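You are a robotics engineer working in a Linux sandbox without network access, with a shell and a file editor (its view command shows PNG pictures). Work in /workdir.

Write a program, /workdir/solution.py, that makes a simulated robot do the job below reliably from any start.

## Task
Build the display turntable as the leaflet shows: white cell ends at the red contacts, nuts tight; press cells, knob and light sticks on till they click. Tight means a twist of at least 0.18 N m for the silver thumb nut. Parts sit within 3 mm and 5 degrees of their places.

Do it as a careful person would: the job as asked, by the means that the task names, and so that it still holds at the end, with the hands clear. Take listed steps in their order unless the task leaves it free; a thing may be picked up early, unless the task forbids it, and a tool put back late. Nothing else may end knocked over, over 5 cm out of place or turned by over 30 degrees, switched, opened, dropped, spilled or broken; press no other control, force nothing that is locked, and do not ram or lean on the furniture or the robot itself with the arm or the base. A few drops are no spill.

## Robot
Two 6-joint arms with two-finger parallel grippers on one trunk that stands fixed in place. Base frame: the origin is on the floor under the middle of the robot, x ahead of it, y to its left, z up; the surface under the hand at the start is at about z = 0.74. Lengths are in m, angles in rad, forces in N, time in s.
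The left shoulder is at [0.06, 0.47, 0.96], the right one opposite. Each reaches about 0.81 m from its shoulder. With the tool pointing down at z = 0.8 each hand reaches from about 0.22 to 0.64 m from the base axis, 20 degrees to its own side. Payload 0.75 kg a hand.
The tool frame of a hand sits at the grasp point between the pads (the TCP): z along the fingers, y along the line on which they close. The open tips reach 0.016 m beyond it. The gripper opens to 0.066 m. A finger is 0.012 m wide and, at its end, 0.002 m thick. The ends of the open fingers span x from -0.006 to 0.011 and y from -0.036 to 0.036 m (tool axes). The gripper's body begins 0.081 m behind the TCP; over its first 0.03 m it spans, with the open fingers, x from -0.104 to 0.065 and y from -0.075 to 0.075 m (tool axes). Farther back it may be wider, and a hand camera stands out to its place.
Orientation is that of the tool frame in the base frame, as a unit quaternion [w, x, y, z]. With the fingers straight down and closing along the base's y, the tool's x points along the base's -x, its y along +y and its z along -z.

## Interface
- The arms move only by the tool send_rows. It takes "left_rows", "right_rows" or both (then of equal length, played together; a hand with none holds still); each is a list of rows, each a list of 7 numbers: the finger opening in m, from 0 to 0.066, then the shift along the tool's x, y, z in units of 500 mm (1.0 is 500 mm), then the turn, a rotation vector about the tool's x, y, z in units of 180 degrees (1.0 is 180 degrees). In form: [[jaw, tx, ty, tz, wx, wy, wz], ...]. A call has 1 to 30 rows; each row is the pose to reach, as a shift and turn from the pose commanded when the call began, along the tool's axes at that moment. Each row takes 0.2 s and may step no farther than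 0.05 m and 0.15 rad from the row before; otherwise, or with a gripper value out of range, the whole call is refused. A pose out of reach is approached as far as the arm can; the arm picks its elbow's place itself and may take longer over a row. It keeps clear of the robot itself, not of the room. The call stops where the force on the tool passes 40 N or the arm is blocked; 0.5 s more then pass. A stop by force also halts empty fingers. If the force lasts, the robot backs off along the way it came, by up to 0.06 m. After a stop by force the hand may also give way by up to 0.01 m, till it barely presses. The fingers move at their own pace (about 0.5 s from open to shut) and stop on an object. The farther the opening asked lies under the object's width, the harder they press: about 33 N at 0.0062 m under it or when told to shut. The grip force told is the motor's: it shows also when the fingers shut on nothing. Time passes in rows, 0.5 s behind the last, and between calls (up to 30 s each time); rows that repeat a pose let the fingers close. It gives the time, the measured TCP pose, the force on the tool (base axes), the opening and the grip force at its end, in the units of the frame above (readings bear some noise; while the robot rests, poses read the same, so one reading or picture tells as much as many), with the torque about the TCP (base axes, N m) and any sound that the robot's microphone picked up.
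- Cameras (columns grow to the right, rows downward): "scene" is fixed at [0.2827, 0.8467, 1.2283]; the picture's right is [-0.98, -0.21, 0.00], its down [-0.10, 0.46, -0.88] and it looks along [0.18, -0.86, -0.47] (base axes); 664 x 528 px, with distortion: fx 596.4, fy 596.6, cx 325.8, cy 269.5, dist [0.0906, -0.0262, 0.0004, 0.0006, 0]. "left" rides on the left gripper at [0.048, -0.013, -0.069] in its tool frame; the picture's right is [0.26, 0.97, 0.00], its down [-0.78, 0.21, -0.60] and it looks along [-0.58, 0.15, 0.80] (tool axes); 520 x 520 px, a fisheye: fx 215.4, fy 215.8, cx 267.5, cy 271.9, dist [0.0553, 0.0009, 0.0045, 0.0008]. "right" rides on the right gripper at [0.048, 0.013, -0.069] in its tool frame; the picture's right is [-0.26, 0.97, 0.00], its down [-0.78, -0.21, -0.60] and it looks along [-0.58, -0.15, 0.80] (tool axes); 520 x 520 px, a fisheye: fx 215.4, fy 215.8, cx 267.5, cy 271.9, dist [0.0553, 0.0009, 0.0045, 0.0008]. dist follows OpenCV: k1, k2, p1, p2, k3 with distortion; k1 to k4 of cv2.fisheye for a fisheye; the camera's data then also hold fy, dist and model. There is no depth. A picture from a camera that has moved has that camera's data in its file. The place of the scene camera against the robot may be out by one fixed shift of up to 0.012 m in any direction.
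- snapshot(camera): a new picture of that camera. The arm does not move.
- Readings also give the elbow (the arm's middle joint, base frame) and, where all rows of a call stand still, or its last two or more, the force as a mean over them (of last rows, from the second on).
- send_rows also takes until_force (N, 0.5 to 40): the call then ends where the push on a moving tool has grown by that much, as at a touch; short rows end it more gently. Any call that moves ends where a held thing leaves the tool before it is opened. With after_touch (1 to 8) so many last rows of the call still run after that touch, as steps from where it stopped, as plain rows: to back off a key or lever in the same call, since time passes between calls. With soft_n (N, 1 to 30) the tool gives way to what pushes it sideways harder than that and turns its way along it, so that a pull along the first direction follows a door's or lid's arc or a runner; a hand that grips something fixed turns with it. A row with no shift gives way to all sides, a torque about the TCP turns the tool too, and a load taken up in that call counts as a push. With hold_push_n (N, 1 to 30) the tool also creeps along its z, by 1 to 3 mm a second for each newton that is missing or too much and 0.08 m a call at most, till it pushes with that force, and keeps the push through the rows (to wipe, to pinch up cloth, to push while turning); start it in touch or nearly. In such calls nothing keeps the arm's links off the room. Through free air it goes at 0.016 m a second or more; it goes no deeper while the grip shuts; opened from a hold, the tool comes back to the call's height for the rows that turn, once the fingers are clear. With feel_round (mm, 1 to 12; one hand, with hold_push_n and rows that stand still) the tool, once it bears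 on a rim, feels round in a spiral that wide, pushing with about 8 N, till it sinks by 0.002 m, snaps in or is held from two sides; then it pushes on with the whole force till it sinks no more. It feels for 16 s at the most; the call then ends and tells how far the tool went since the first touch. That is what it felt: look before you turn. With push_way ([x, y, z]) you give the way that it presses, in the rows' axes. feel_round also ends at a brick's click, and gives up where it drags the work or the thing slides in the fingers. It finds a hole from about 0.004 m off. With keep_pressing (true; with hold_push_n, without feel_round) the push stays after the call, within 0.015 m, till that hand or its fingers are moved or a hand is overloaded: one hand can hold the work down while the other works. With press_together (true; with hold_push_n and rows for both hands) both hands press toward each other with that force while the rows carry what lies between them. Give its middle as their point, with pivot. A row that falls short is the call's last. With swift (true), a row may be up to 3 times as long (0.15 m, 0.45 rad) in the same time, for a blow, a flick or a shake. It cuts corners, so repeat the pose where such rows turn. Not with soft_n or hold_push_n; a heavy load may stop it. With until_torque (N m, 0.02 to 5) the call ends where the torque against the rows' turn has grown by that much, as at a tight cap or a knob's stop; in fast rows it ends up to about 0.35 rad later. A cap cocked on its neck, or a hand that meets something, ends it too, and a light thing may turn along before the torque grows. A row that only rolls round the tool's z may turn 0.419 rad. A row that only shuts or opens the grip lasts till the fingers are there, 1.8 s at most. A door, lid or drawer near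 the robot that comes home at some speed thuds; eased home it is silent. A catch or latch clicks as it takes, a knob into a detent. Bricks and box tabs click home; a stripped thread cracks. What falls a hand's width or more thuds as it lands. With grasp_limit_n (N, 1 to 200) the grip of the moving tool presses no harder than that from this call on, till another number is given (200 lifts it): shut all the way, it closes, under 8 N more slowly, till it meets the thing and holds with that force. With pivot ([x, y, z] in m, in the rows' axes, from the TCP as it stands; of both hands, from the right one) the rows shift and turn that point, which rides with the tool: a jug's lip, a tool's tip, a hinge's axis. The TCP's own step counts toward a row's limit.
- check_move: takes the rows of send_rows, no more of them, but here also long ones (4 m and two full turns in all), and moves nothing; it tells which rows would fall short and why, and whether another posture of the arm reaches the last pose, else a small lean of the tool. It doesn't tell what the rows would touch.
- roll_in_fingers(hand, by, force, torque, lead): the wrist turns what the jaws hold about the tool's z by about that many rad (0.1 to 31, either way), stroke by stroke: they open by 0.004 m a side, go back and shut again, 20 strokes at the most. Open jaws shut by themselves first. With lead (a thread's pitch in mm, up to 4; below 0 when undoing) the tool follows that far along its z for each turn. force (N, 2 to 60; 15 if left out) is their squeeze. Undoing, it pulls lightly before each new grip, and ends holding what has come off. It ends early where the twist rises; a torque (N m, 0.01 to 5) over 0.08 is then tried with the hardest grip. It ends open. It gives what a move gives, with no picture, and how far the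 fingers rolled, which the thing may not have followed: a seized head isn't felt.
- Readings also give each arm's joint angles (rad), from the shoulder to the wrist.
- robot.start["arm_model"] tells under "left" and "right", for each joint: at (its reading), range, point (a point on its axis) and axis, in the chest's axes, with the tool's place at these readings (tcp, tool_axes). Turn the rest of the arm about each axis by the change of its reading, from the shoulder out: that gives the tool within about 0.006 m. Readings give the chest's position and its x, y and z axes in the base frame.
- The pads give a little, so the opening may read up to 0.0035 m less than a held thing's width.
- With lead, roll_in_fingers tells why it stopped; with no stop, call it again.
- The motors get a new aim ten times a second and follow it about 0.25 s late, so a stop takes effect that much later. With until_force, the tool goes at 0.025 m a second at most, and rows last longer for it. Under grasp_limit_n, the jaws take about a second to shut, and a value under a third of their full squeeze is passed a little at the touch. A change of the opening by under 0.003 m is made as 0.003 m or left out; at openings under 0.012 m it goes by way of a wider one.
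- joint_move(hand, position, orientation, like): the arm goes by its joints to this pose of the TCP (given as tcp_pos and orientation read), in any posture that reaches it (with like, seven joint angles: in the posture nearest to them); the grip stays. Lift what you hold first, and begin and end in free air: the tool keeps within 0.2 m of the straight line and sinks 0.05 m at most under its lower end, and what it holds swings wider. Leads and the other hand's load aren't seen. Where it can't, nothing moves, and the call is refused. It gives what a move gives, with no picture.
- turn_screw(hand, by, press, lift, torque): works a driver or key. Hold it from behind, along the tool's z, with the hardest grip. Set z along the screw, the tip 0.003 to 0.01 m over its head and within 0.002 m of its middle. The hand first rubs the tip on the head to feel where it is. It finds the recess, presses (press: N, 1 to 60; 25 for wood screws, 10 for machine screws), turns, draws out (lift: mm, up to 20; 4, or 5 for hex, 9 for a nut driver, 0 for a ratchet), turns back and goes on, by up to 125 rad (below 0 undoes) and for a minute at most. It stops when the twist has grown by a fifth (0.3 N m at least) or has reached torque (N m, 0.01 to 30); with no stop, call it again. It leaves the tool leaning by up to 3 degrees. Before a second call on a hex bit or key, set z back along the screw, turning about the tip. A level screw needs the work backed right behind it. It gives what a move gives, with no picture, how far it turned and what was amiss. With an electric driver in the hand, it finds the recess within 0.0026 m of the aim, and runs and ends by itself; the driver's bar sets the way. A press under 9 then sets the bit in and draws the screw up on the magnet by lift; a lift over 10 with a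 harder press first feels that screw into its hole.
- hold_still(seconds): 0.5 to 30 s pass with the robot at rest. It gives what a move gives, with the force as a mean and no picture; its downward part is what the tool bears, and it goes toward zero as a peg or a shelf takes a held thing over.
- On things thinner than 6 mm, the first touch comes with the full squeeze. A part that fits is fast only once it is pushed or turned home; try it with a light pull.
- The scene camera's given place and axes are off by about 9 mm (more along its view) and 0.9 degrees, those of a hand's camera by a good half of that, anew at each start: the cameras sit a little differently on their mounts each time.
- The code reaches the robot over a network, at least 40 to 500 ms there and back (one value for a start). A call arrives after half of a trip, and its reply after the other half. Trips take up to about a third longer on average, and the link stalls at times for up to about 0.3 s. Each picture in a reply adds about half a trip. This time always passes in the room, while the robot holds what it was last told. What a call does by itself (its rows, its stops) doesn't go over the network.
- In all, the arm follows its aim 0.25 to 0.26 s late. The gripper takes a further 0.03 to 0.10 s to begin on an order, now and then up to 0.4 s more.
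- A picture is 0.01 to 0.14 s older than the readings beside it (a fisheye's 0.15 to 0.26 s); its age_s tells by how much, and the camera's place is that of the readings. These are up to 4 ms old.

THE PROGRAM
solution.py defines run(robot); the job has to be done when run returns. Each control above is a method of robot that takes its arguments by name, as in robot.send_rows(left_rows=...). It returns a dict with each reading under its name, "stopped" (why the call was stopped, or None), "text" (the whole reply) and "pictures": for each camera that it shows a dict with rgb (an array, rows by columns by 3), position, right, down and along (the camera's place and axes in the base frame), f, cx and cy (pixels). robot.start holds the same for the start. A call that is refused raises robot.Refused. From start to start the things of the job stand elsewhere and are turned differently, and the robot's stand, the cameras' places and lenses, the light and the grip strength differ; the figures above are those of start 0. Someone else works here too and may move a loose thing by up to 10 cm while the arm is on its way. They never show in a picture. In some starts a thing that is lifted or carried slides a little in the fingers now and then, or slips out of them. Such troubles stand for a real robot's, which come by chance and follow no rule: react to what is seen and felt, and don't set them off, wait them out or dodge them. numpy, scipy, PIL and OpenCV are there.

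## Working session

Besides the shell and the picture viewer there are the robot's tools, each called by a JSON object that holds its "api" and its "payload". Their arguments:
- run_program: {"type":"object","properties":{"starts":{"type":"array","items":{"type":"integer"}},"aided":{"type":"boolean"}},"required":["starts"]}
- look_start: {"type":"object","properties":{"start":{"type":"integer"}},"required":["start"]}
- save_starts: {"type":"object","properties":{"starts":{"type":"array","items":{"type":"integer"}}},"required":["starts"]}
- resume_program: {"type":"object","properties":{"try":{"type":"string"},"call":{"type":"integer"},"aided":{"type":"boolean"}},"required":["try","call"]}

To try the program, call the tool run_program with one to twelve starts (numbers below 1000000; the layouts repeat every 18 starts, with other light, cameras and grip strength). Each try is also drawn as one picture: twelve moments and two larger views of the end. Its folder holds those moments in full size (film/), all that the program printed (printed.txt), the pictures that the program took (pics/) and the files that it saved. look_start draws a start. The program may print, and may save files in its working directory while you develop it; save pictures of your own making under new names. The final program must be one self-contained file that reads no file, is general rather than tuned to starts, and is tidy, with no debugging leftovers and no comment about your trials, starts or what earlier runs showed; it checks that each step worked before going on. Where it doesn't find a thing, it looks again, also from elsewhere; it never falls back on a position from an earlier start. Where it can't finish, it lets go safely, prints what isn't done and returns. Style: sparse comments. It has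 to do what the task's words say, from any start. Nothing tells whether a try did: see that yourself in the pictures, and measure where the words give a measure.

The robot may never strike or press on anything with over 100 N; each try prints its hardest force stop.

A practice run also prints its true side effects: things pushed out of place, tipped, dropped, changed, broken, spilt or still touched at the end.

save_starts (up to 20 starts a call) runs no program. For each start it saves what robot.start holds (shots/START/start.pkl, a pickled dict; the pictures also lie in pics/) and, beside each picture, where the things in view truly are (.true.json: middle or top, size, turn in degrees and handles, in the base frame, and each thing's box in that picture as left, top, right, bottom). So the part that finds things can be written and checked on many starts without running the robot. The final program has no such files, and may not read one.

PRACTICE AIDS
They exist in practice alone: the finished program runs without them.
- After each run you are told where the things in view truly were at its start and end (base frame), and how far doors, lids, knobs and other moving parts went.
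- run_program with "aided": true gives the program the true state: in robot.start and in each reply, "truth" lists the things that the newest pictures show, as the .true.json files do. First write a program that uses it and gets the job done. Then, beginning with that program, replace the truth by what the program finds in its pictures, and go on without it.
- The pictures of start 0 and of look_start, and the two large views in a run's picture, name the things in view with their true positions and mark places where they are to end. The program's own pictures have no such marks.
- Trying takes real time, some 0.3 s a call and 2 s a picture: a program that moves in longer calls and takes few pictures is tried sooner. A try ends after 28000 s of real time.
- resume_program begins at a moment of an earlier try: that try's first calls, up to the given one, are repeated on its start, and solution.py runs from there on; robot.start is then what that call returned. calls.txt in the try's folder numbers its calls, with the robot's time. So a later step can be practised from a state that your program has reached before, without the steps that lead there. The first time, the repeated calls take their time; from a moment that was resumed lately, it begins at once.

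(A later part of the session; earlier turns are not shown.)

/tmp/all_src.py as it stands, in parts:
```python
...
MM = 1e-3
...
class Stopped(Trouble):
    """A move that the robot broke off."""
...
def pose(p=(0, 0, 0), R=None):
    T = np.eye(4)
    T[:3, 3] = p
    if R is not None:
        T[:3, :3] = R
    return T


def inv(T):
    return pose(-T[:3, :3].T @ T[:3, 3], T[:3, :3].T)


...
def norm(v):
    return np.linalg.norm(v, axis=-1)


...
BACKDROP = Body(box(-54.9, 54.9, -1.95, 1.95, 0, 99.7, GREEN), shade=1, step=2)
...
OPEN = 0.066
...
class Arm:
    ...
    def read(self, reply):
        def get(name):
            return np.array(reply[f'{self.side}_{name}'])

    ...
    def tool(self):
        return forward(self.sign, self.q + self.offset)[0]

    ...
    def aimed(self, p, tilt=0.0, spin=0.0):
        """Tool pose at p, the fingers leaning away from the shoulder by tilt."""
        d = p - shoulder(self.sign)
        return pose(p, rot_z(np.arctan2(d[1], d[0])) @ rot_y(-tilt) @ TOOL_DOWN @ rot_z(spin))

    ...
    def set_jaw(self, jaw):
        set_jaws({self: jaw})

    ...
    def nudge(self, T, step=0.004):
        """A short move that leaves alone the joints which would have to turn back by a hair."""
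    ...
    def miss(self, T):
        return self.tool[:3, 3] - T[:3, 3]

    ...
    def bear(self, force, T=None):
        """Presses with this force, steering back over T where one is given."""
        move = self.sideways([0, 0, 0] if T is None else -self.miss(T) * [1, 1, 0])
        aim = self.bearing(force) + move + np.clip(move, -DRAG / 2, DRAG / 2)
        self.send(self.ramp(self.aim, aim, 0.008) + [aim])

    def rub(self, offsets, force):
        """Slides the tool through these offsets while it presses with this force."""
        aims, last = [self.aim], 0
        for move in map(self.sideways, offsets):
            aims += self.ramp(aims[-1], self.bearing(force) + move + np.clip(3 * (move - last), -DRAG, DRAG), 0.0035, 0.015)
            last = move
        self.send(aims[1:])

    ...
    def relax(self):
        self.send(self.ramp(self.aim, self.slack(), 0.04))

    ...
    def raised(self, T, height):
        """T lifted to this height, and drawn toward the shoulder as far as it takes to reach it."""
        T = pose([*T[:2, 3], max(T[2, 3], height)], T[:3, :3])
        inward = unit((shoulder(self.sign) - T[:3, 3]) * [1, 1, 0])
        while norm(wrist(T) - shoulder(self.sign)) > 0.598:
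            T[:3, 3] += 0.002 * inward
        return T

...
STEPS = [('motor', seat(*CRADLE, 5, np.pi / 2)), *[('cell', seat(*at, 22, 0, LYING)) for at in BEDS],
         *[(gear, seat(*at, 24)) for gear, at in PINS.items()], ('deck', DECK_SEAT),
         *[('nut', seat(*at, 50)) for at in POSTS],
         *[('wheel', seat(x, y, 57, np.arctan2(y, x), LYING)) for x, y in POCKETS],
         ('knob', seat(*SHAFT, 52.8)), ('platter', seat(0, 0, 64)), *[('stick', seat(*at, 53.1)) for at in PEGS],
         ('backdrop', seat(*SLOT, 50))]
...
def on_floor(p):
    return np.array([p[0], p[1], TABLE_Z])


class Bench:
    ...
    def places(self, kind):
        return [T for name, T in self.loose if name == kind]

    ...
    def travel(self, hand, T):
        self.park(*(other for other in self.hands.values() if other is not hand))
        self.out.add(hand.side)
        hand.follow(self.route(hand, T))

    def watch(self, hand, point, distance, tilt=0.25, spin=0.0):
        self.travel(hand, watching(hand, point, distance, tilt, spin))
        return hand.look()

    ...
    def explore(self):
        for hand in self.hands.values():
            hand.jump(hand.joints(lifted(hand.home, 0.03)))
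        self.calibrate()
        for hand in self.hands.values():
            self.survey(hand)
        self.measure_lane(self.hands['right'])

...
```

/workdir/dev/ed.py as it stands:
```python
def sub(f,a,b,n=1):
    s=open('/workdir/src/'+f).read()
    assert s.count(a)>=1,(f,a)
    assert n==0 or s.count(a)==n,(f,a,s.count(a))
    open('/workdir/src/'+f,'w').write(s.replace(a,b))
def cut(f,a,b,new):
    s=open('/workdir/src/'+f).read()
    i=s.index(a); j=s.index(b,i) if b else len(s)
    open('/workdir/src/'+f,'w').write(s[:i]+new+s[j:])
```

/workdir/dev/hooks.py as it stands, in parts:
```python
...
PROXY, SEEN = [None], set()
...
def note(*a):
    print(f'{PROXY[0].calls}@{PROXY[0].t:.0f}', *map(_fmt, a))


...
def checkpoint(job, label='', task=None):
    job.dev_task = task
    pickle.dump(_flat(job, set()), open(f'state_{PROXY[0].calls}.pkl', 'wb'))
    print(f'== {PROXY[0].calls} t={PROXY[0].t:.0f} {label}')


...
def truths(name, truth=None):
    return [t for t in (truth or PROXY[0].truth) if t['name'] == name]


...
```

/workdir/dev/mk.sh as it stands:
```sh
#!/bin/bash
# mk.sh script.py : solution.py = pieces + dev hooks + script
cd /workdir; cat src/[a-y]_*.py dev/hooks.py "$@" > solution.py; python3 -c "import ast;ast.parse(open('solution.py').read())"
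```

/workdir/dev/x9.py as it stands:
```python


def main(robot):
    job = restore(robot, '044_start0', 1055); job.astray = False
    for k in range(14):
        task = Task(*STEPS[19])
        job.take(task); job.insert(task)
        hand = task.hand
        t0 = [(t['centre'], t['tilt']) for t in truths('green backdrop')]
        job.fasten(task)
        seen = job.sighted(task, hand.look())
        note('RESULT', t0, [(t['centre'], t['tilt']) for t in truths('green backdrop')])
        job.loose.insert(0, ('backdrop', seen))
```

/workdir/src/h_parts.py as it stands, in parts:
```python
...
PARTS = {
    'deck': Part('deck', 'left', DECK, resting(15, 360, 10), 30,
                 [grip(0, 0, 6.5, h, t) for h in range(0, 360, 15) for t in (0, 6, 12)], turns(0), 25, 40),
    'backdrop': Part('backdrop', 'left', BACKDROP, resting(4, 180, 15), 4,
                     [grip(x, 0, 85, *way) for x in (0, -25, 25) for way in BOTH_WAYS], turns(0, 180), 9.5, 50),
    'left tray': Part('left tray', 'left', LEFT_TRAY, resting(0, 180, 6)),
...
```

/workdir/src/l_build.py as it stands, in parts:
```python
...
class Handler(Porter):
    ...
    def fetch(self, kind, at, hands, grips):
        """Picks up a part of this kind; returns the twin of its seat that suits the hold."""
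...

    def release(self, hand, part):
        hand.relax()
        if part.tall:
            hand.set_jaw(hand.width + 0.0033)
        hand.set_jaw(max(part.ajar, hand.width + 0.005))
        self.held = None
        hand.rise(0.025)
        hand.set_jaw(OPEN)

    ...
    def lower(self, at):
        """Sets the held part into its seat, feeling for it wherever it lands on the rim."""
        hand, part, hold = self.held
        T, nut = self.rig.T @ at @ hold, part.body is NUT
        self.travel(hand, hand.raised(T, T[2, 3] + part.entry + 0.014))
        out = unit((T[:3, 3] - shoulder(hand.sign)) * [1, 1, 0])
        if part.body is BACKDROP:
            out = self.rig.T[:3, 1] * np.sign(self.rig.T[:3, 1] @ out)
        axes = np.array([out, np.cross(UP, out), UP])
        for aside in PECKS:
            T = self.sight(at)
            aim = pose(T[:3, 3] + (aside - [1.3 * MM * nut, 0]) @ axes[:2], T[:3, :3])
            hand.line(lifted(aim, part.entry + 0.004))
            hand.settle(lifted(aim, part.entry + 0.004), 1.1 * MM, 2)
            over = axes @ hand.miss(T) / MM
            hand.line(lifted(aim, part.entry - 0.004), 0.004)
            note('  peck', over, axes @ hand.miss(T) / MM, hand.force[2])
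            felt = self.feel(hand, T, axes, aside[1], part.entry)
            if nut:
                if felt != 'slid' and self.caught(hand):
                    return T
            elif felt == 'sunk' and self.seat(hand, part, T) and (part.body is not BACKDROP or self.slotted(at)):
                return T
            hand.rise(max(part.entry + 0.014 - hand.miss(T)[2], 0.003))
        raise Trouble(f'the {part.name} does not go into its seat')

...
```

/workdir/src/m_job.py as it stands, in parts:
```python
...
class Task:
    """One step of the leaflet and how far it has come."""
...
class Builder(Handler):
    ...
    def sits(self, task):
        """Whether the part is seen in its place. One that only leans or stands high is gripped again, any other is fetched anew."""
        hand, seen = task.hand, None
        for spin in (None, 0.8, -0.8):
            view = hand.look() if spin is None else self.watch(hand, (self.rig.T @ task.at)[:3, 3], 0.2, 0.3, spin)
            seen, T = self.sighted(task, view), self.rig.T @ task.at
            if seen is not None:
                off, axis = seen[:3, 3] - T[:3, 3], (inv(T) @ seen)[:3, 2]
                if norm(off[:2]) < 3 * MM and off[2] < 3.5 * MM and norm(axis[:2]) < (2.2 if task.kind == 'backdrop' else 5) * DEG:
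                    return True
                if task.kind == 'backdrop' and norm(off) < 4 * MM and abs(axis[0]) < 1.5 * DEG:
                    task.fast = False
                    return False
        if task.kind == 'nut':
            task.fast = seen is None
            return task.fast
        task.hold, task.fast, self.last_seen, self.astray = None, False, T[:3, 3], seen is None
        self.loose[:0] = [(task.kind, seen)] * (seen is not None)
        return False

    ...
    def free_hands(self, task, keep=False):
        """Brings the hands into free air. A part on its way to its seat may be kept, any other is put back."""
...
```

{"api": "resume_program", "payload": {"try": "044_start0", "call": 1055, "aided": true}}

```text
start 0: the program ran to its end; ended at 2156 s after 367 calls; force stops 0; side effects: none; picture: runs/046_start0/film.png
truly, at the start (base frame, m): turntable base middle [0.47, 0.033, 0.77], turned -87.0 degrees; gear motor middle [0.435, -0.25, 0.757], turned 0.0 degrees; green gear middle [0.51, -0.172, 0.754], turned -90.0 degrees; blue gear middle [0.435, -0.172, 0.754], turned -90.0 degrees; orange gear middle [0.593, -0.172, 0.768], turned -90.0 degrees; plywood deck middle [0.516, 0.316, 0.763], turned -92.0 degrees; red wheel middle [0.354, 0.411, 0.751], turned -92.0 degrees; red wheel middle [0.352, 0.351, 0.751], turned -92.0 degrees; red wheel middle [0.35, 0.291, 0.751], turned -92.0 degrees; red wheel middle [0.348, 0.231, 0.751], turned -92.0 degrees; round platter middle [0.562, -0.329, 0.767], turned 91.0 degrees; green backdrop middle [0.634, 0.313, 0.794], turned -92.0 degrees; round cell middle [0.354, -0.205, 0.757], turned -90.0 degrees; round cell middle [0.354, -0.305, 0.757], turned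 -90.0 degrees; silver thumb nut middle [0.398, 0.41, 0.752], turned -92.0 degrees; silver thumb nut middle [0.397, 0.35, 0.752], turned -92.0 degrees
truly, at the end (base frame, m): turntable base middle [0.363, 0.061, 0.77], turned -92.0 degrees; gear motor middle [0.357, -0.006, 0.759], turned -2.0 degrees; plywood deck middle [0.363, 0.062, 0.794], turned -92.0 degrees; round platter middle [0.362, 0.061, 0.817], turned 133.0 degrees; green backdrop middle [0.437, 0.059, 0.841], turned -92.0 degrees; round cell middle [0.344, 0.13, 0.763], turned -93.0 degrees; round cell middle [0.387, 0.129, 0.763], turned -92.0 degrees; silver thumb nut middle [0.434, 0.149, 0.799], turned -139.0 degrees; silver thumb nut middle [0.298, 0.154, 0.799], turned -149.0 degrees; silver thumb nut middle [0.292, -0.026, 0.799], turned -154.0 degrees; silver thumb nut middle [0.428, -0.031, 0.799], turned -179.0 degrees; speed knob middle [0.291, 0.024, 0.803], turned -33.0 degrees; light stick middle [0.359, -0.027, 0.825], turned -107.0 degrees; light stick middle [0.366, 0.15, 0.825], turned -151.0 degrees; deck tray middle [0.485, 0.318, 0.753], turned -92.0 degrees; gear tray middle [0.475, -0.255, 0.747], turned -90.0 degrees
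```

```bash
cd /workdir; grep -v "rub\|base \|pick\|gripped\|sink\|push" runs/046_start0/notes.txt | cut -d' ' -f2- | cut -c1-120 | head -100
```

```text
  in hand 0.915 73 [-0.8 -0.0 0.9] [-0.0 -0.4 -0.4]
  peck [1.4 -1.4 14.9] [-0.4 0.7 6.3] 2.4
  in hand 0.987 37 [-0.5 -0.3 0.7] [0.3 -0.1 0.1]
  level [0.5 0.3 -1.4] [-0.0 0.1 57.3]
  check 0.901 104 [-0.3 -0.1 -0.7] [0.0 -0.0 0.0]
RESULT (((0.437 0.059 0.841) 0)) (((0.437 0.059 0.841) 0))
  in hand 0.689 58 [0.1 -0.1 0.7] [0.2 0.1 -0.1]
  peck [-1.7 1.1 11.3] [-0.4 -1.1 7.4] 1.9
  in hand 1 29 [0.2 0.2 0.8] [-0.1 0.2 0.1]
  level [0.8 -0.5 -2.2] [0.5 0.2 57.3]
  check 0.932 96 [-0.1 -0.5 -1.2] [-0.2 0.6 0.1]
RESULT (((0.436 0.058 0.842) 0)) (((0.437 0.058 0.841) 0))
  in hand 0.569 56 [0.8 -0.4 1.1] [0.2 0.3 0.0]
  peck [-0.3 -1.3 14.7] [-0.4 -0.2 6.8] 1.5
  in hand 1 30 [-0.1 -0.0 -0.1] [0.0 -0.0 0.1]
  level [-0.4 0.0 -2.0] [0.1 -0.2 57.3]
  check 0.949 96 [0.6 0.1 -1.0] [0.1 0.1 0.3]
RESULT (((0.436 0.06 0.841) 0)) (((0.437 0.059 0.841) 0))
  in hand 0.997 55 [0.5 -0.3 1.1] [0.2 0.3 -0.1]
  peck [-0.5 -0.1 13.1] [-0.1 -0.4 5.3] 1.5
  in hand 0.997 29 [0.2 -0.1 0.8] [0.1 0.2 0.1]
  level [0.2 -0.7 -2.4] [0.2 0.1 57.3]
  check 0.795 130 [-0.5 1.1 0.3] [2.5 -0.1 0.4]
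RESULT (((0.436 0.059 0.841) 1)) (((0.434 0.059 0.841) 3))
  in hand 1 32 [0.4 -0.3 0.6] [0.1 0.2 -0.3]
  peck [-0.2 0.7 12.9] [-0.8 -0.3 3.6] 0.8
  in hand 0.994 29 [0.2 -0.2 0.9] [0.1 0.3 0.1]
  level [0.3 -0.8 -1.6] [0.3 0.3 57.3]
  check 0.954 94 [-0.7 0.0 -1.8] [-1.6 0.4 -0.3]
RESULT (((0.436 0.058 0.841) 0)) (((0.438 0.058 0.841) 1))
  in hand 0.966 32 [-0.2 -0.0 0.1] [-0.0 -0.0 -0.0]
  peck [-1.1 0.1 12.7] [-1.3 0.6 3.5] 1.1
  in hand 0.976 30 [-0.1 -0.1 0.7] [0.1 0.1 0.2]
  level [-0.1 0.1 -2.7] [-0.1 -0.5 57.3]
  check 0.909 94 [0.1 1.0 -0.3] [3.4 0.0 0.2]
RESULT (((0.436 0.06 0.841) 0)) (((0.434 0.06 0.841) 3))
  in hand 0.997 55 [0.2 -0.5 0.3] [0.2 0.2 -0.1]
  peck [-1.0 0.6 9.7] [0.3 -0.9 8.3] 0.2
  in hand 1 30 [-0.2 -0.0 -0.1] [0.0 -0.1 0.1]
  level [-0.6 0.2 -1.2] [0.2 0.0 57.3]
  check 0.952 91 [0.7 0.7 -0.9] [0.1 0.2 0.2]
RESULT (((0.437 0.059 0.841) 0)) (((0.437 0.06 0.841) 0))
  in hand 0.998 30 [0.6 -0.2 1.2] [0.1 0.1 -0.1]
  peck [1.1 -0.8 15.9] [-0.6 0.1 5.2] 1.4
  in hand 0.982 29 [-0.1 -0.1 0.7] [0.1 0.1 0.2]
  level [0.8 -0.0 -2.4] [0.0 -0.1 57.3]
  check 0.932 106 [0.9 0.4 -0.3] [6.8 0.5 -0.2]
RESULT (((0.436 0.059 0.841) 0)) (((0.431 0.059 0.841) 7))
  in hand 0.544 57 [0.2 -0.2 1.1] [0.1 -0.2 -0.2]
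  peck [-0.4 0.5 11.7] [0.0 0.8 6.3] 2.5
  in hand 1 30 [-0.5 -0.0 -0.2] [0.0 -0.3 0.1]
  level [-0.3 0.1 -1.7] [0.1 -0.1 57.3]
  check 0.956 102 [0.7 -0.2 -0.7] [-1.8 -0.0 0.1]
RESULT (((0.436 0.059 0.841) 0)) (((0.439 0.059 0.841) 2))
  in hand 0.964 33 [0.5 -0.2 1.1] [0.1 0.3 -0.1]
  peck [-0.4 0.5 12.2] [-0.1 -1.0 7.3] 5.3
  in hand 0.999 29 [-0.2 -0.0 -0.1] [0.0 -0.1 0.1]
  level [-0.4 -0.4 -2.0] [0.2 0.2 57.3]
  check 0.924 108 [-0.6 -0.0 -1.5] [-6.8 0.0 0.1]
RESULT (((0.436 0.06 0.841) 0)) (((0.442 0.059 0.841) 7))
  in hand 0.667 66 [0.2 -0.1 0.8] [0.2 0.2 -0.4]
  peck [-0.5 -0.3 10.6] [0.4 -0.6 6.4] 2.1
  in hand 0.935 33 [-0.2 -0.0 -0.1] [0.0 -0.1 0.1]
  level [-0.5 -0.4 -2.2] [0.5 0.4 57.3]
  check 0.941 127 [-0.4 0.9 0.2] [2.1 0.7 0.1]
RESULT (((0.436 0.059 0.841) 0)) (((0.435 0.059 0.841) 2))
  in hand 0.982 55 [-0.0 -0.3 1.1] [0.1 0.1 -0.2]
  peck [-0.5 -0.4 13.4] [0.5 -0.4 5.9] 0.6
  in hand 0.996 29 [0.1 -0.2 0.8] [0.1 0.2 0.2]
  level [-0.2 -0.5 -2.3] [0.2 0.2 57.3]
  check 0.958 103 [0.3 -0.7 -0.8] [-2.4 0.2 0.2]
RESULT (((0.436 0.059 0.841) 0)) (((0.439 0.058 0.841) 3))
  in hand 0.749 42 [0.2 -0.3 1.0] [0.2 0.1 -0.1]
  peck [-0.3 -0.5 13.2] [-1.6 0.9 2.0] -0.3
  in hand 0.995 31 [-0.5 0.1 0.5] [-0.1 -0.2 0.2]
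  level [0.2 0.4 -2.3] [-0.1 -0.4 57.3]
  check 0.936 95 [-0.1 0.7 -1.7] [-0.2 0.4 0.2]
RESULT (((0.437 0.059 0.841) 0)) (((0.437 0.059 0.841) 0))
  in hand 0.546 55 [-0.2 0.1 0.1] [-0.1 -0.2 0.0]
  peck [-0.2 -0.5 14.5] [-0.2 -0.8 5.0] 2.9
  in hand 0.978 30 [-0.0 -0.1 0.2] [0.1 0.0 0.1]
  level [0.6 0.3 -2.2] [-0.1 -0.3 57.3]
  check 0.94 95 [-0.1 0.4 -1.2] [0.0 0.4 0.1]
RESULT (((0.437 0.059 0.841) 0)) (((0.437 0.059 0.841) 0))
```

```bash
cd /workdir/dev && cat > a_tmp.py <<'EOF'
from ed import *
sub('l_build.py', '''        if part.tall:
            hand.set_jaw(hand.width + 0.0033)
''', '''        if part.body is BACKDROP:
            self.prop(hand)
''')
sub('l_build.py', '''    def release(self, hand, part):''', '''    def prop(self, hand):
        """Stands the backdrop's foot against one wall of its slot and tips it that way, as it would not stay upright between them."""
        wall = hand.tool[:3, 1]
        p0 = hand.tool
        hand.rub([[*wall[:2] * 2.5 * MM, 0]], 0.5)
        p1 = hand.tool
        hand.bear(5)
        hand.relax()
        T = hand.tool @ pose([0, 2.3 * MM, 0])
        p2 = hand.tool
        hand.set_jaw(hand.width + 0.0033)
        p3 = hand.tool
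        for _ in range(3):
            if wall @ hand.miss(T) < -0.6 * MM:
                hand.nudge(T)
        note('  prop', *[(inv(p0) @ p)[:3, 3] / MM for p in (p1, p2, p3, hand.tool)])

    def release(self, hand, part):''')
EOF
python3 a_tmp.py; cd ..; dev/mk.sh dev/x9.py
```

```text
(no output)
```

{"api": "resume_program", "payload": {"try": "044_start0", "call": 1055, "aided": true}}

```text
start 0: the program ran to its end; ended at 2286 s after 471 calls; force stops 0; side effects: none; picture: runs/047_start0/film.png
truly, at the start (base frame, m): turntable base middle [0.47, 0.033, 0.77], turned -87.0 degrees; gear motor middle [0.435, -0.25, 0.757], turned 0.0 degrees; green gear middle [0.51, -0.172, 0.754], turned -90.0 degrees; blue gear middle [0.435, -0.172, 0.754], turned -90.0 degrees; orange gear middle [0.593, -0.172, 0.768], turned -90.0 degrees; plywood deck middle [0.516, 0.316, 0.763], turned -92.0 degrees; red wheel middle [0.354, 0.411, 0.751], turned -92.0 degrees; red wheel middle [0.352, 0.351, 0.751], turned -92.0 degrees; red wheel middle [0.35, 0.291, 0.751], turned -92.0 degrees; red wheel middle [0.348, 0.231, 0.751], turned -92.0 degrees; round platter middle [0.562, -0.329, 0.767], turned 91.0 degrees; green backdrop middle [0.634, 0.313, 0.794], turned -92.0 degrees; round cell middle [0.354, -0.205, 0.757], turned -90.0 degrees; round cell middle [0.354, -0.305, 0.757], turned -90.0 degrees; silver thumb nut middle [0.398, 0.41, 0.752], turned -92.0 degrees; silver thumb nut middle [0.397, 0.35, 0.752], turned -92.0 degrees
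truly, at the end (base frame, m): turntable base middle [0.363, 0.061, 0.77], turned -92.0 degrees; gear motor middle [0.357, -0.006, 0.759], turned -2.0 degrees; plywood deck middle [0.363, 0.062, 0.794], turned -92.0 degrees; round platter middle [0.362, 0.061, 0.817], turned 133.0 degrees; green backdrop middle [0.438, 0.059, 0.841], turned -93.0 degrees; round cell middle [0.344, 0.13, 0.763], turned -93.0 degrees; round cell middle [0.388, 0.129, 0.763], turned -92.0 degrees; silver thumb nut middle [0.434, 0.149, 0.799], turned -139.0 degrees; silver thumb nut middle [0.298, 0.154, 0.799], turned -149.0 degrees; silver thumb nut middle [0.292, -0.026, 0.799], turned -154.0 degrees; silver thumb nut middle [0.428, -0.031, 0.799], turned -179.0 degrees; speed knob middle [0.291, 0.024, 0.803], turned -33.0 degrees; light stick middle [0.359, -0.027, 0.825], turned -107.0 degrees; light stick middle [0.366, 0.15, 0.825], turned -151.0 degrees; deck tray middle [0.486, 0.318, 0.753], turned -92.0 degrees; gear tray middle [0.475, -0.255, 0.747], turned -90.0 degrees
```

```bash
cd /workdir; grep "prop\|RESULT\|check\|Error" runs/047_start0/notes.txt | cut -d' ' -f2- | paste - - - | sed 's/  */ /g; s/(((//g; s/)))/)/g' | cut -c1-220
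```

```text
 prop [-0.1 1.1 1.5] [-0.1 0.2 1.6] [0.7 0.6 1.3] [-0.9 2.3 1.6]	 check 0.934 106 [-0.3 -1.4 -0.6] [-2.0 -0.0 -0.3]	RESULT 0.436 0.059 0.842) 0)) 0.438 0.058 0.841) 2))
 prop [-0.6 1.9 0.3] [-0.5 1.1 0.4] [-0.7 1.0 0.3] [-1.1 4.7 -1.8]	 check 0.944 99 [-0.1 -0.4 -1.1] [-2.3 0.1 -0.1]	RESULT 0.436 0.059 0.841) 0)) 0.438 0.058 0.841) 2))
 prop [-0.6 1.6 -0.2] [-1.0 0.6 0.0] [-1.4 1.1 0.3] [-1.5 2.6 -0.7]	 check 0.952 97 [0.2 -0.7 -1.3] [-1.4 0.3 0.2]	RESULT 0.436 0.059 0.841) 0)) 0.438 0.058 0.841) 1))
 prop [-0.4 1.8 0.4] [-0.7 1.2 0.3] [-1.2 1.6 0.7] [-1.3 3.1 0.8]	 check 0.953 98 [0.0 -0.9 -1.0] [-1.9 0.2 0.1]	RESULT 0.436 0.059 0.841) 0)) 0.438 0.058 0.841) 2))
 prop [-0.5 1.9 0.5] [-0.4 0.9 0.3] [-0.4 1.0 0.3] [0.5 2.7 1.2]	 check 0.925 99 [-0.1 0.8 -0.6] [0.0 0.4 -0.0]	RESULT 0.436 0.06 0.841) 0)) 0.437 0.059 0.841) 0))
 prop [-0.4 2.2 0.1] [-0.4 0.8 -0.2] [-1.0 1.6 0.3] [-1.6 4.8 -0.4]	 check 0.948 99 [0.3 -0.2 -1.3] [-3.0 0.1 0.1]	RESULT 0.436 0.059 0.841) 0)) 0.439 0.059 0.841) 3))
 prop [-0.9 1.2 -0.1] [-1.0 0.3 0.0] [-1.0 0.3 -0.1] [0.5 4.0 0.2]	 check 0.973 101 [0.3 -1.0 -0.9] [-2.7 -0.1 0.1]	RESULT 0.436 0.059 0.841) 0)) 0.439 0.058 0.841) 3))
 prop [-1.3 1.7 0.4] [-1.2 0.0 0.0] [-1.2 0.0 0.0] [-1.3 2.0 0.1]	 check 0.943 96 [0.2 -0.4 -1.2] [-1.2 0.3 -0.0]	RESULT 0.436 0.06 0.841) 0)) 0.438 0.058 0.841) 1))
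 prop [-1.4 1.6 0.5] [-1.3 0.7 -1.0] [-1.7 1.0 0.2] [-1.5 2.4 -1.6]	 check 0.94 101 [0.5 -0.8 -0.8] [-1.1 0.2 0.2]	RESULT 0.437 0.06 0.841) 0)) 0.438 0.058 0.841) 1))
 prop [-0.8 2.2 0.5] [-0.4 0.8 0.6] [-0.7 0.9 0.4] [0.7 4.1 1.1]	 check 0.956 93 [-0.5 0.7 -1.5] [-1.9 0.3 -0.1]	RESULT 0.436 0.06 0.841) 0)) 0.438 0.059 0.841) 2))
 prop [-0.8 2.0 0.7] [-1.2 1.4 0.6] [-1.2 1.4 0.5] [-1.0 3.2 0.8]	 check 0.951 96 [0.1 -1.2 -0.8] [-2.0 0.1 -0.1]	RESULT 0.436 0.06 0.841) 0)) 0.439 0.058 0.841) 2))
 prop [-0.7 1.4 0.1] [-0.6 0.0 0.4] [-1.0 0.4 0.9] [-0.1 1.9 0.1]	 check 0.831 131 [-0.8 -0.6 3.2] [0.2 -0.8 0.0]	RESULT 0.437 0.06 0.841) 0)) 0.437 0.059 0.841) 0))
 prop [-0.5 1.7 0.5] [0.1 0.7 0.1] [-0.7 1.0 0.0] [1.4 3.0 -0.2]	 check 0.94 89 [0.4 0.5 -0.6] [-1.0 0.5 -0.2]	RESULT 0.436 0.059 0.841) 0)) 0.438 0.059 0.841) 1))
 prop [-0.3 2.1 0.3] [-0.3 0.7 0.1] [-0.5 0.6 -1.0] [0.2 2.8 0.4]	 check 0.959 99 [-0.3 -0.2 -0.8] [-1.2 0.1 -0.3]	RESULT 0.436 0.06 0.841) 0)) 0.438 0.059 0.841) 1))
```

```bash
cd /workdir/dev && python3 - <<'EOF'
from ed import *
sub('l_build.py',"T = hand.tool @ pose([0, 2.3 * MM, 0])","T = hand.tool @ pose([0, 1.7 * MM, 0])")
sub('l_build.py',"wall @ hand.miss(T) < -0.6 * MM","wall @ hand.miss(T) < -0.7 * MM")
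sub('m_job.py', "(2.2 if task.kind", "(2.4 if task.kind")
EOF
cd ..; for f in $(grep -l "held thing left" runs/*/notes.txt); do grep -h -B3 "#.*held thing left" $f | grep -v gripped | tail -2 | cut -c1-110 | sed "s|^|$(basename $(dirname $f)) |"; done | tail -44; sed -n 147,151p runs/044_start8/calls.txt | cut -c1-200
```

```text
042_start4 266@469 pick deck 0.927 628 [-1.1 1.1 1.1] lean 0.261 left
042_start4    #270 send_rows: heard: thud | stopped in row 6 (left hand): the held thing left the tool; the commanded pos
042_start5 GAVE UP stopped in row 3 (left hand): the arm was blocked; the commanded pose is now the measured one
042_start5    #435 send_rows: stops so far: 8 | stopped in row 8 (right hand): the held thing left the tool; the commande
042_start6 138@241 handle right [9.9 3.2 16.7] 5.3 23.8
042_start6    #142 send_rows: stopped in row 5 (right hand): the held thing left the tool; the commanded pose is now the 
043_start1 756@1264 pick wheel 0.976 41 [-2.3 -2.3 -0.6] lean 2 left
043_start1    #760 send_rows: stopped in row 21 (left hand): the held thing left the tool; the commanded pose is now the 
043_start13 134@243 pick cell 0.902 102 [-1.1 1.1 -2.9] lean 2 right
043_start13    #139 send_rows: stopped in row 1 (right hand): the held thing left the tool; the commanded pose is now the 
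043_start4    #157 send_rows: stops so far: 1
043_start4    #158 send_rows: stops so far: 1 | stopped in row 5 (right hand): the held thing left the tool; the commande
044_start8 146@264 pick cell 0.863 98 [-0.1 0.2 -2.7] lean 2 right
044_start8    #150 send_rows: stopped in row 19 (right hand): the held thing left the tool; the commanded pose is now the
147 266.1 s send_rows
148 268.0 s send_rows
149 269.5 s send_rows
150 274.5 s send_rows
151 275.4 s send_rows
```

```bash
cd /workdir && cat >> dev/hooks.py <<'EOF'


INJECT = dict(share=None)
_play2 = play


def play(plans, **k):
    """dev: lets go of the part partway through the next long move"""
    share = INJECT['share']
    if share is None or len(plans) > 1 or len(next(iter(plans.values()))) < INJECT.get('least', 6):
        return _play2(plans, **k)
    INJECT['share'] = None
    (arm, aims), = plans.items()
    n = max(min(int(share * len(aims)), len(aims) - 2), 0)
    if n > 26:
        _play2({arm: aims[:n - 26]}); aims, n = aims[n - 26:], 26
    rows = arm.rows(aims[:n + 2])
    arm.jaw = min(arm.width + 0.008, OPEN)
    for r in rows[n:]: r[0] = float(arm.jaw)
    arm.read(arm.robot.send_rows(**{f'{arm.side}_rows': rows})); arm.aim = aims[:n + 2][-1]
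    raise Stopped(f'INJECTED at {n} of {len(aims)}')


NAMES = dict(motor='gear motor', cell='round cell', orange='orange gear', blue='blue gear', green='green gear', deck='plywood deck', nut='silver thumb nut',
             wheel='red wheel', knob='speed knob', platter='round platter', stick='light stick', backdrop='green backdrop')
EOF
cat > dev/x10.py <<'EOF'


def main(robot):
    job = Builder(PROXY[0])
    job.explore(); checkpoint(job, 'explored')
    rng = np.random.default_rng(int(abs(robot.start['left_tcp_pos'][0]) * 1e5))
    order = [s for s in STEPS if s[0] not in ('deck', 'platter', 'backdrop')] + [STEPS[19], STEPS[16], STEPS[6]]
    for kind, at in order:
        part = PARTS[kind]; hand = job.hands[part.side]; task = Task(kind, at)
        if not job.places(kind): continue
        try:
            job.astray = False
            own = inv(job.rig.T) @ job.places(kind)[0]
            job.fetch(kind, own, [hand, hand], part.grips)
            hold = job.held[2]
            before = [t['centre'] for t in truths(NAMES[kind])]
            p = (job.rig.T @ at)[:3, 3] + [rng.uniform(-0.03, 0.03), rng.uniform(-0.03, 0.03), 0]
            T = hand.aimed(np.r_[p[:2], 0.0], 0.1); T[2, 3] = (job.rig.T @ at @ hold)[2, 3] + part.entry + 0.014
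            INJECT['share'] = rng.uniform(0, 1)
            job.travel(hand, hand.raised(T, 0))
        except Trouble as e:
            note('   trouble', e)
        INJECT['share'] = None
        try:
            p = hand.tool[:3, 3]
            job.free_hands(task)
            job.watch(hand, on_floor(p), 0.28)
            c = PROXY[0].calls
            ts = sorted(truths(NAMES[kind]), key=lambda t: norm(np.array(t['centre'][:2]) - p[:2]))
            ts = [t for t in ts if min([norm(np.array(t['centre']) - b) for b in before] or [1]) > 0.003] or ts
            t = ts[0]
            note('DROP', kind, c, 'at', p / MM, 'lies', np.array(t['centre']) / MM, 'tilt', t['tilt'], 'yaw', t['yaw'])
            job.watch(hand, np.array(t['centre']), 0.13, 0.1)
            checkpoint(job, 'drop')
        except (Trouble, IndexError) as e:
            note('   trouble2', kind, e)
EOF
dev/mk.sh dev/x10.py
```

```text
(no output)
```

{"api": "run_program", "payload": {"starts": [20,21,22,25,29,32], "aided": true}}

```text
start 20: the program ran to its end; ended at 731 s after 434 calls; force stops 0; side effects: none; picture: runs/048_start20/film.png
truly, at the start (base frame, m): turntable base middle [0.426, 0.034, 0.77], turned 14.0 degrees; gear motor middle [0.397, -0.247, 0.757], turned -2.0 degrees; green gear middle [0.474, -0.172, 0.754], turned -92.0 degrees; blue gear middle [0.399, -0.17, 0.754], turned -92.0 degrees; orange gear middle [0.557, -0.175, 0.768], turned -92.0 degrees; plywood deck middle [0.457, 0.315, 0.763], turned -92.0 degrees; red wheel middle [0.295, 0.41, 0.751], turned -92.0 degrees; red wheel middle [0.293, 0.35, 0.751], turned -92.0 degrees; red wheel middle [0.291, 0.29, 0.751], turned -92.0 degrees; red wheel middle [0.289, 0.23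, 0.751], turned -92.0 degrees; round platter middle [0.591, -0.35, 0.765], turned 13.0 degrees; green backdrop middle [0.575, 0.312, 0.794], turned -92.0 degrees; round cell middle [0.317, -0.2, 0.757], turned -92.0 degrees; round cell middle [0.314, -0.3, 0.757], turned -92.0 degrees; silver thumb nut middle [0.34, 0.409, 0.752], turned -92.0 degrees; silver thumb nut middle [0.338, 0.349, 0.752], turned -92.0 degrees
truly, at the end (base frame, m): turntable base middle [0.426, 0.034, 0.77], turned 14.0 degrees; gear motor middle [0.444, -0.149, 0.76], turned 11.0 degrees; green gear middle [0.428, -0.001, 0.758], turned -138.0 degrees; blue gear middle [0.4, -0.169, 0.754], turned -92.0 degrees; orange gear middle [0.453, -0.031, 0.77], turned -74.0 degrees; plywood deck middle [0.453, 0.317, 0.763], turned -84.0 degrees; red wheel middle [0.456, 0.033, 0.754], turned -124.0 degrees; red wheel middle [0.39, 0.146, 0.747], turned 117.0 degrees; red wheel middle [0.437, 0.054, 0.753], turned -51.0 degrees; red wheel middle [0.292, 0.29, 0.751], turned -92.0 degrees; round platter middle [0.491, -0.069, 0.781], turned 45.0 degrees; green backdrop middle [0.494, 0.487, 0.749], turned -179.0 degrees; round cell middle [0.233, -0.007, 0.753], turned -123.0 degrees; round cell middle [0.355, 0.021, 0.763], turned -76.0 degrees; silver thumb nut middle [0.352, 0.118, 0.752], turned -173.0 degrees; silver thumb nut middle [0.339, 0.349, 0.752], turned -99.0 degrees

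start 21: the program ran to its end; ended at 626 s after 441 calls; force stops 1, the hardest at 48 N; side effects: none; picture: runs/048_start21/film.png
truly, at the start (base frame, m): turntable base middle [0.398, 0.08, 0.77], turned -39.0 degrees; gear motor middle [0.417, -0.203, 0.757], turned 98.0 degrees; green gear middle [0.461, -0.117, 0.754], turned -89.0 degrees; blue gear middle [0.386, -0.118, 0.754], turned -89.0 degrees; orange gear middle [0.544, -0.116, 0.768], turned -89.0 degrees; plywood deck middle [0.452, 0.367, 0.763], turned -89.0 degrees; red wheel middle [0.286, 0.454, 0.751], turned -89.0 degrees; red wheel middle [0.287, 0.394, 0.751], turned -89.0 degrees; red wheel middle [0.288, 0.334, 0.751], turned -89.0 degrees; red wheel middle [0.289, 0.274, 0.751], turned -89.0 degrees; round platter middle [0.54, -0.242, 0.767], turned -101.0 degrees; green backdrop middle [0.57, 0.37, 0.794], turned -89.0 degrees; round cell middle [0.305, -0.152, 0.757], turned -89.0 degrees; round cell middle [0.307, -0.252, 0.757], turned -89.0 degrees; silver thumb nut middle [0.331, 0.455, 0.752], turned -89.0 degrees; silver thumb nut middle [0.332, 0.395, 0.752], turned -89.0 degrees
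truly, at the end (base frame, m): turntable base middle [0.398, 0.08, 0.77], turned -39.0 degrees; gear motor middle [0.421, -0.194, 0.757], turned 95.0 degrees; green gear middle [0.482, -0.011, 0.75], turned -55.0 degrees; blue gear middle [0.384, -0.119, 0.754], turned -89.0 degrees; orange gear middle [0.542, -0.116, 0.768], turned -89.0 degrees; plywood deck middle [0.426, 0.257, 0.785], turned -97.0 degrees; red wheel middle [0.329, 0.316, 0.751], turned 107.0 degrees; red wheel middle [0.399, 0.001, 0.753], turned -88.0 degrees; red wheel middle [0.303, 0.31, 0.751], turned -83.0 degrees; red wheel middle [0.405, 0.247, 0.751], turned 104.0 degrees; round platter middle [0.537, -0.244, 0.767], turned -101.0 degrees; green backdrop middle [0.433, 0.141, 0.765], turned 5.0 degrees; round cell middle [0.352, -0.131, 0.757], turned 127.0 degrees; round cell middle [0.33, 0.001, 0.753], turned -15.0 degrees; silver thumb nut middle [0.347, 0.405, 0.752], turned -95.0 degrees; silver thumb nut middle [0.327, 0.252, 0.756], turned -177.0 degrees

start 22: the program ran to its end; ended at 670 s after 432 calls; force stops 0; side effects: none; picture: runs/048_start22/film.png
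truly, at the start (base frame, m): turntable base middle [0.508, 0.022, 0.77], turned -178.0 degrees; gear motor middle [0.49, -0.343, 0.757], turned -145.0 degrees; green gear middle [0.521, -0.219, 0.754], turned -90.0 degrees; blue gear middle [0.446, -0.219, 0.754], turned -90.0 degrees; orange gear middle [0.604, -0.218, 0.768], turned -90.0 degrees; plywood deck middle [0.505, 0.265, 0.763], turned -90.0 degrees; red wheel middle [0.34, 0.355, 0.751], turned -90.0 degrees; red wheel middle [0.34, 0.295, 0.751], turned -90.0 degrees; red wheel middle [0.34, 0.235, 0.751], turned -90.0 degrees; red wheel middle [0.34, 0.175, 0.751], turned -90.0 degrees; round platter middle [0.662, -0.373, 0.763], turned -155.0 degrees; green backdrop middle [0.623, 0.265, 0.794], turned -90.0 degrees; round cell middle [0.366, -0.253, 0.757], turned -90.0 degrees; round cell middle [0.366, -0.353, 0.757], turned -90.0 degrees; silver thumb nut middle [0.385, 0.355, 0.752], turned -90.0 degrees; silver thumb nut middle [0.385, 0.295, 0.752], turned -90.0 degrees
truly, at the end (base frame, m): turntable base middle [0.508, 0.022, 0.77], turned -178.0 degrees; gear motor middle [0.468, -0.151, 0.76], turned -129.0 degrees; green gear middle [0.446, -0.096, 0.75], turned 174.0 degrees; blue gear middle [0.484, -0.052, 0.756], turned -75.0 degrees; orange gear middle [0.6, -0.214, 0.768], turned -89.0 degrees; plywood deck middle [0.491, 0.103, 0.788], turned -107.0 degrees; red wheel middle [0.404, 0.078, 0.816], turned 44.0 degrees; red wheel middle [0.584, 0.1, 0.754], turned -42.0 degrees; red wheel middle [0.445, 0.127, 0.747], turned 94.0 degrees; red wheel middle [0.337, 0.153, 0.751], turned 90.0 degrees; round platter middle [0.635, -0.324, 0.765], turned -148.0 degrees;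 green backdrop middle [0.501, 0.097, 0.757], turned -58.0 degrees; round cell middle [0.366, -0.253, 0.757], turned -90.0 degrees; round cell middle [0.366, -0.354, 0.757], turned -90.0 degrees; silver thumb nut middle [0.384, 0.294, 0.752], turned -97.0 degrees; silver thumb nut middle [0.383, 0.233, 0.752], turned -93.0 degrees

start 25: the program ran to its end; ended at 604 s after 435 calls; force stops 0; side effects: none; picture: runs/048_start25/film.png
truly, at the start (base frame, m): turntable base middle [0.409, 0.067, 0.77], turned 27.0 degrees; gear motor middle [0.399, -0.189, 0.757], turned 62.0 degrees; green gear middle [0.46, -0.122, 0.754], turned -90.0 degrees; blue gear middle [0.385, -0.122, 0.754], turned -90.0 degrees; orange gear middle [0.543, -0.122, 0.768], turned -90.0 degrees; plywood deck middle [0.464, 0.362, 0.763], turned -90.0 degrees; red wheel middle [0.298, 0.45, 0.751], turned -90.0 degrees; red wheel middle [0.299, 0.39, 0.751], turned -90.0 degrees; red wheel middle [0.299, 0.331, 0.751], turned -90.0 degrees; red wheel middle [0.3, 0.271, 0.751], turned -90.0 degrees; round platter middle [0.521, -0.24, 0.767], turned -80.0 degrees; green backdrop middle [0.582, 0.362, 0.794], turned -90.0 degrees; round cell middle [0.304, -0.155, 0.757], turned -90.0 degrees; round cell middle [0.304, -0.255, 0.757], turned -90.0 degrees; silver thumb nut middle [0.343, 0.451, 0.752], turned -90.0 degrees; silver thumb nut middle [0.344, 0.391, 0.752], turned -90.0 degrees
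truly, at the end (base frame, m): turntable base middle [0.409, 0.067, 0.77], turned 27.0 degrees; gear motor middle [0.419, 0.019, 0.759], turned 51.0 degrees; green gear middle [0.459, -0.124, 0.754], turned -90.0 degrees; blue gear middle [0.386, -0.122, 0.754], turned -89.0 degrees; orange gear middle [0.418, 0.056, 0.763], turned -81.0 degrees; plywood deck middle [0.437, 0.244, 0.785], turned -99.0 degrees; red wheel middle [0.354, 0.414, 0.752], turned 177.0 degrees; red wheel middle [0.367, 0.273, 0.751], turned 96.0 degrees; red wheel middle [0.299, 0.27, 0.751], turned 91.0 degrees; round platter middle [0.473, -0.127, 0.774], turned -70.0 degrees; green backdrop middle [0.529, 0.123, 0.749], turned -63.0 degrees; round cell middle [0.345, 0.036, 0.763], turned -63.0 degrees; round cell middle [0.306, -0.254, 0.757], turned -90.0 degrees; silver thumb nut middle [0.31, 0.104, 0.754], turned -151.0 degrees; silver thumb nut middle [0.374, 0.028, 0.771], turned -124.0 degrees; speed knob middle [0.392, -0.276, 0.752], turned -90.0 degrees

start 29: the program ran to its end; ended at 626 s after 421 calls; force stops 0; side effects: none; picture: runs/048_start29/film.png
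truly, at the start (base frame, m): turntable base middle [0.406, -0.069, 0.77], turned 144.0 degrees; gear motor middle [0.39, -0.346, 0.757], turned -1.0 degrees; green gear middle [0.466, -0.269, 0.754], turned -91.0 degrees; blue gear middle [0.391, -0.268, 0.754], turned -91.0 degrees; orange gear middle [0.549, -0.27, 0.768], turned -91.0 degrees; plywood deck middle [0.455, 0.215, 0.763], turned -90.0 degrees; red wheel middle [0.29, 0.305, 0.751], turned -90.0 degrees; red wheel middle [0.29, 0.245, 0.751], turned -90.0 degrees; red wheel middle [0.29, 0.185, 0.751], turned -90.0 degrees; red wheel middle [0.29, 0.125, 0.751], turned -90.0 degrees; round platter middle [0.567, -0.488, 0.764], turned -9.0 degrees; green backdrop middle [0.573, 0.215, 0.794], turned -90.0 degrees; round cell middle [0.31, -0.3, 0.757], turned -91.0 degrees; round cell middle [0.308, -0.4, 0.757], turned -91.0 degrees; silver thumb nut middle [0.335, 0.305, 0.752], turned -90.0 degrees; silver thumb nut middle [0.335, 0.245, 0.752], turned -90.0 degrees
truly, at the end (base frame, m): turntable base middle [0.406, -0.069, 0.77], turned 144.0 degrees; gear motor middle [0.392, -0.344, 0.757], turned -1.0 degrees; green gear middle [0.302, -0.019, 0.752], turned -56.0 degrees; orange gear middle [0.55, -0.27, 0.768], turned -91.0 degrees; plywood deck middle [0.396, -0.029, 0.797], turned -123.0 degrees; red wheel middle [0.346, 0.121, 0.751], turned 106.0 degrees; red wheel middle [0.316, -0.001, 0.75], turned -126.0 degrees; red wheel middle [0.29, 0.007, 0.747], turned 111.0 degrees; round platter middle [0.466, -0.239, 0.777], turned 29.0 degrees; green backdrop middle [0.522, -0.006, 0.746], turned 156.0 degrees; round cell middle [0.402, -0.195, 0.753], turned -49.0 degrees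; round cell middle [0.308, -0.4, 0.757], turned -91.0 degrees; silver thumb nut middle [0.36, 0.238, 0.754], turned -81.0 degrees; silver thumb nut middle [0.336, 0.186, 0.752], turned -89.0 degrees; silver thumb nut middle [0.316, 0.02, 0.748], turned -101.0 degrees; speed knob middle [0.406, -0.318, 0.752], turned -77.0 degrees

start 32: the program ran to its end; ended at 758 s after 515 calls; force stops 0; side effects: none; picture: runs/048_start32/film.png
truly, at the start (base frame, m): turntable base middle [0.452, 0.127, 0.77], turned -114.0 degrees; gear motor middle [0.385, -0.15, 0.757], turned 0.0 degrees; green gear middle [0.46, -0.072, 0.754], turned -90.0 degrees; blue gear middle [0.385, -0.072, 0.754], turned -90.0 degrees; orange gear middle [0.543, -0.072, 0.768], turned -90.0 degrees; plywood deck middle [0.477, 0.415, 0.763], turned -91.0 degrees; red wheel middle [0.314, 0.508, 0.751], turned -91.0 degrees; red wheel middle [0.313, 0.448, 0.751], turned -91.0 degrees; red wheel middle [0.311, 0.388, 0.751], turned -91.0 degrees; red wheel middle [0.31, 0.328, 0.751], turned -91.0 degrees; round platter middle [0.547, -0.215, 0.767], turned -13.0 degrees; green backdrop middle [0.595, 0.412, 0.794], turned -91.0 degrees; round cell middle [0.304, -0.105, 0.757], turned -90.0 degrees; round cell middle [0.304, -0.205, 0.757], turned -90.0 degrees; silver thumb nut middle [0.359, 0.507, 0.752], turned -91.0 degrees; silver thumb nut middle [0.358, 0.447, 0.752], turned -91.0 degrees
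truly, at the end (base frame, m): turntable base middle [0.452, 0.127, 0.77], turned -114.0 degrees; gear motor middle [0.385, -0.15, 0.757], turned 0.0 degrees; green gear middle [0.46, -0.072, 0.754], turned -90.0 degrees; blue gear middle [0.385, -0.072, 0.754], turned -90.0 degrees; orange gear middle [0.543, -0.069, 0.768], turned -90.0 degrees; plywood deck middle [0.484, 0.411, 0.763], turned -92.0 degrees; red wheel middle [0.298, 0.474, 0.751], turned 123.0 degrees; red wheel middle [0.249, 0.295, 0.747], turned -65.0 degrees; red wheel middle [0.334, 0.334, 0.751], turned -80.0 degrees; red wheel middle [0.398, 0.157, 0.753], turned 116.0 degrees; round platter middle [0.513, -0.16, 0.765], turned -4.0 degrees; green backdrop middle [0.551, 0.426, 0.773], turned -143.0 degrees; round cell middle [0.305, -0.089, 0.757], turned -86.0 degrees; round cell middle [0.304, -0.206, 0.757], turned -90.0 degrees; silver thumb nut middle [0.452, 0.086, 0.754], turned -138.0 degrees; silver thumb nut middle [0.363, 0.447, 0.752], turned -91.0 degrees
```

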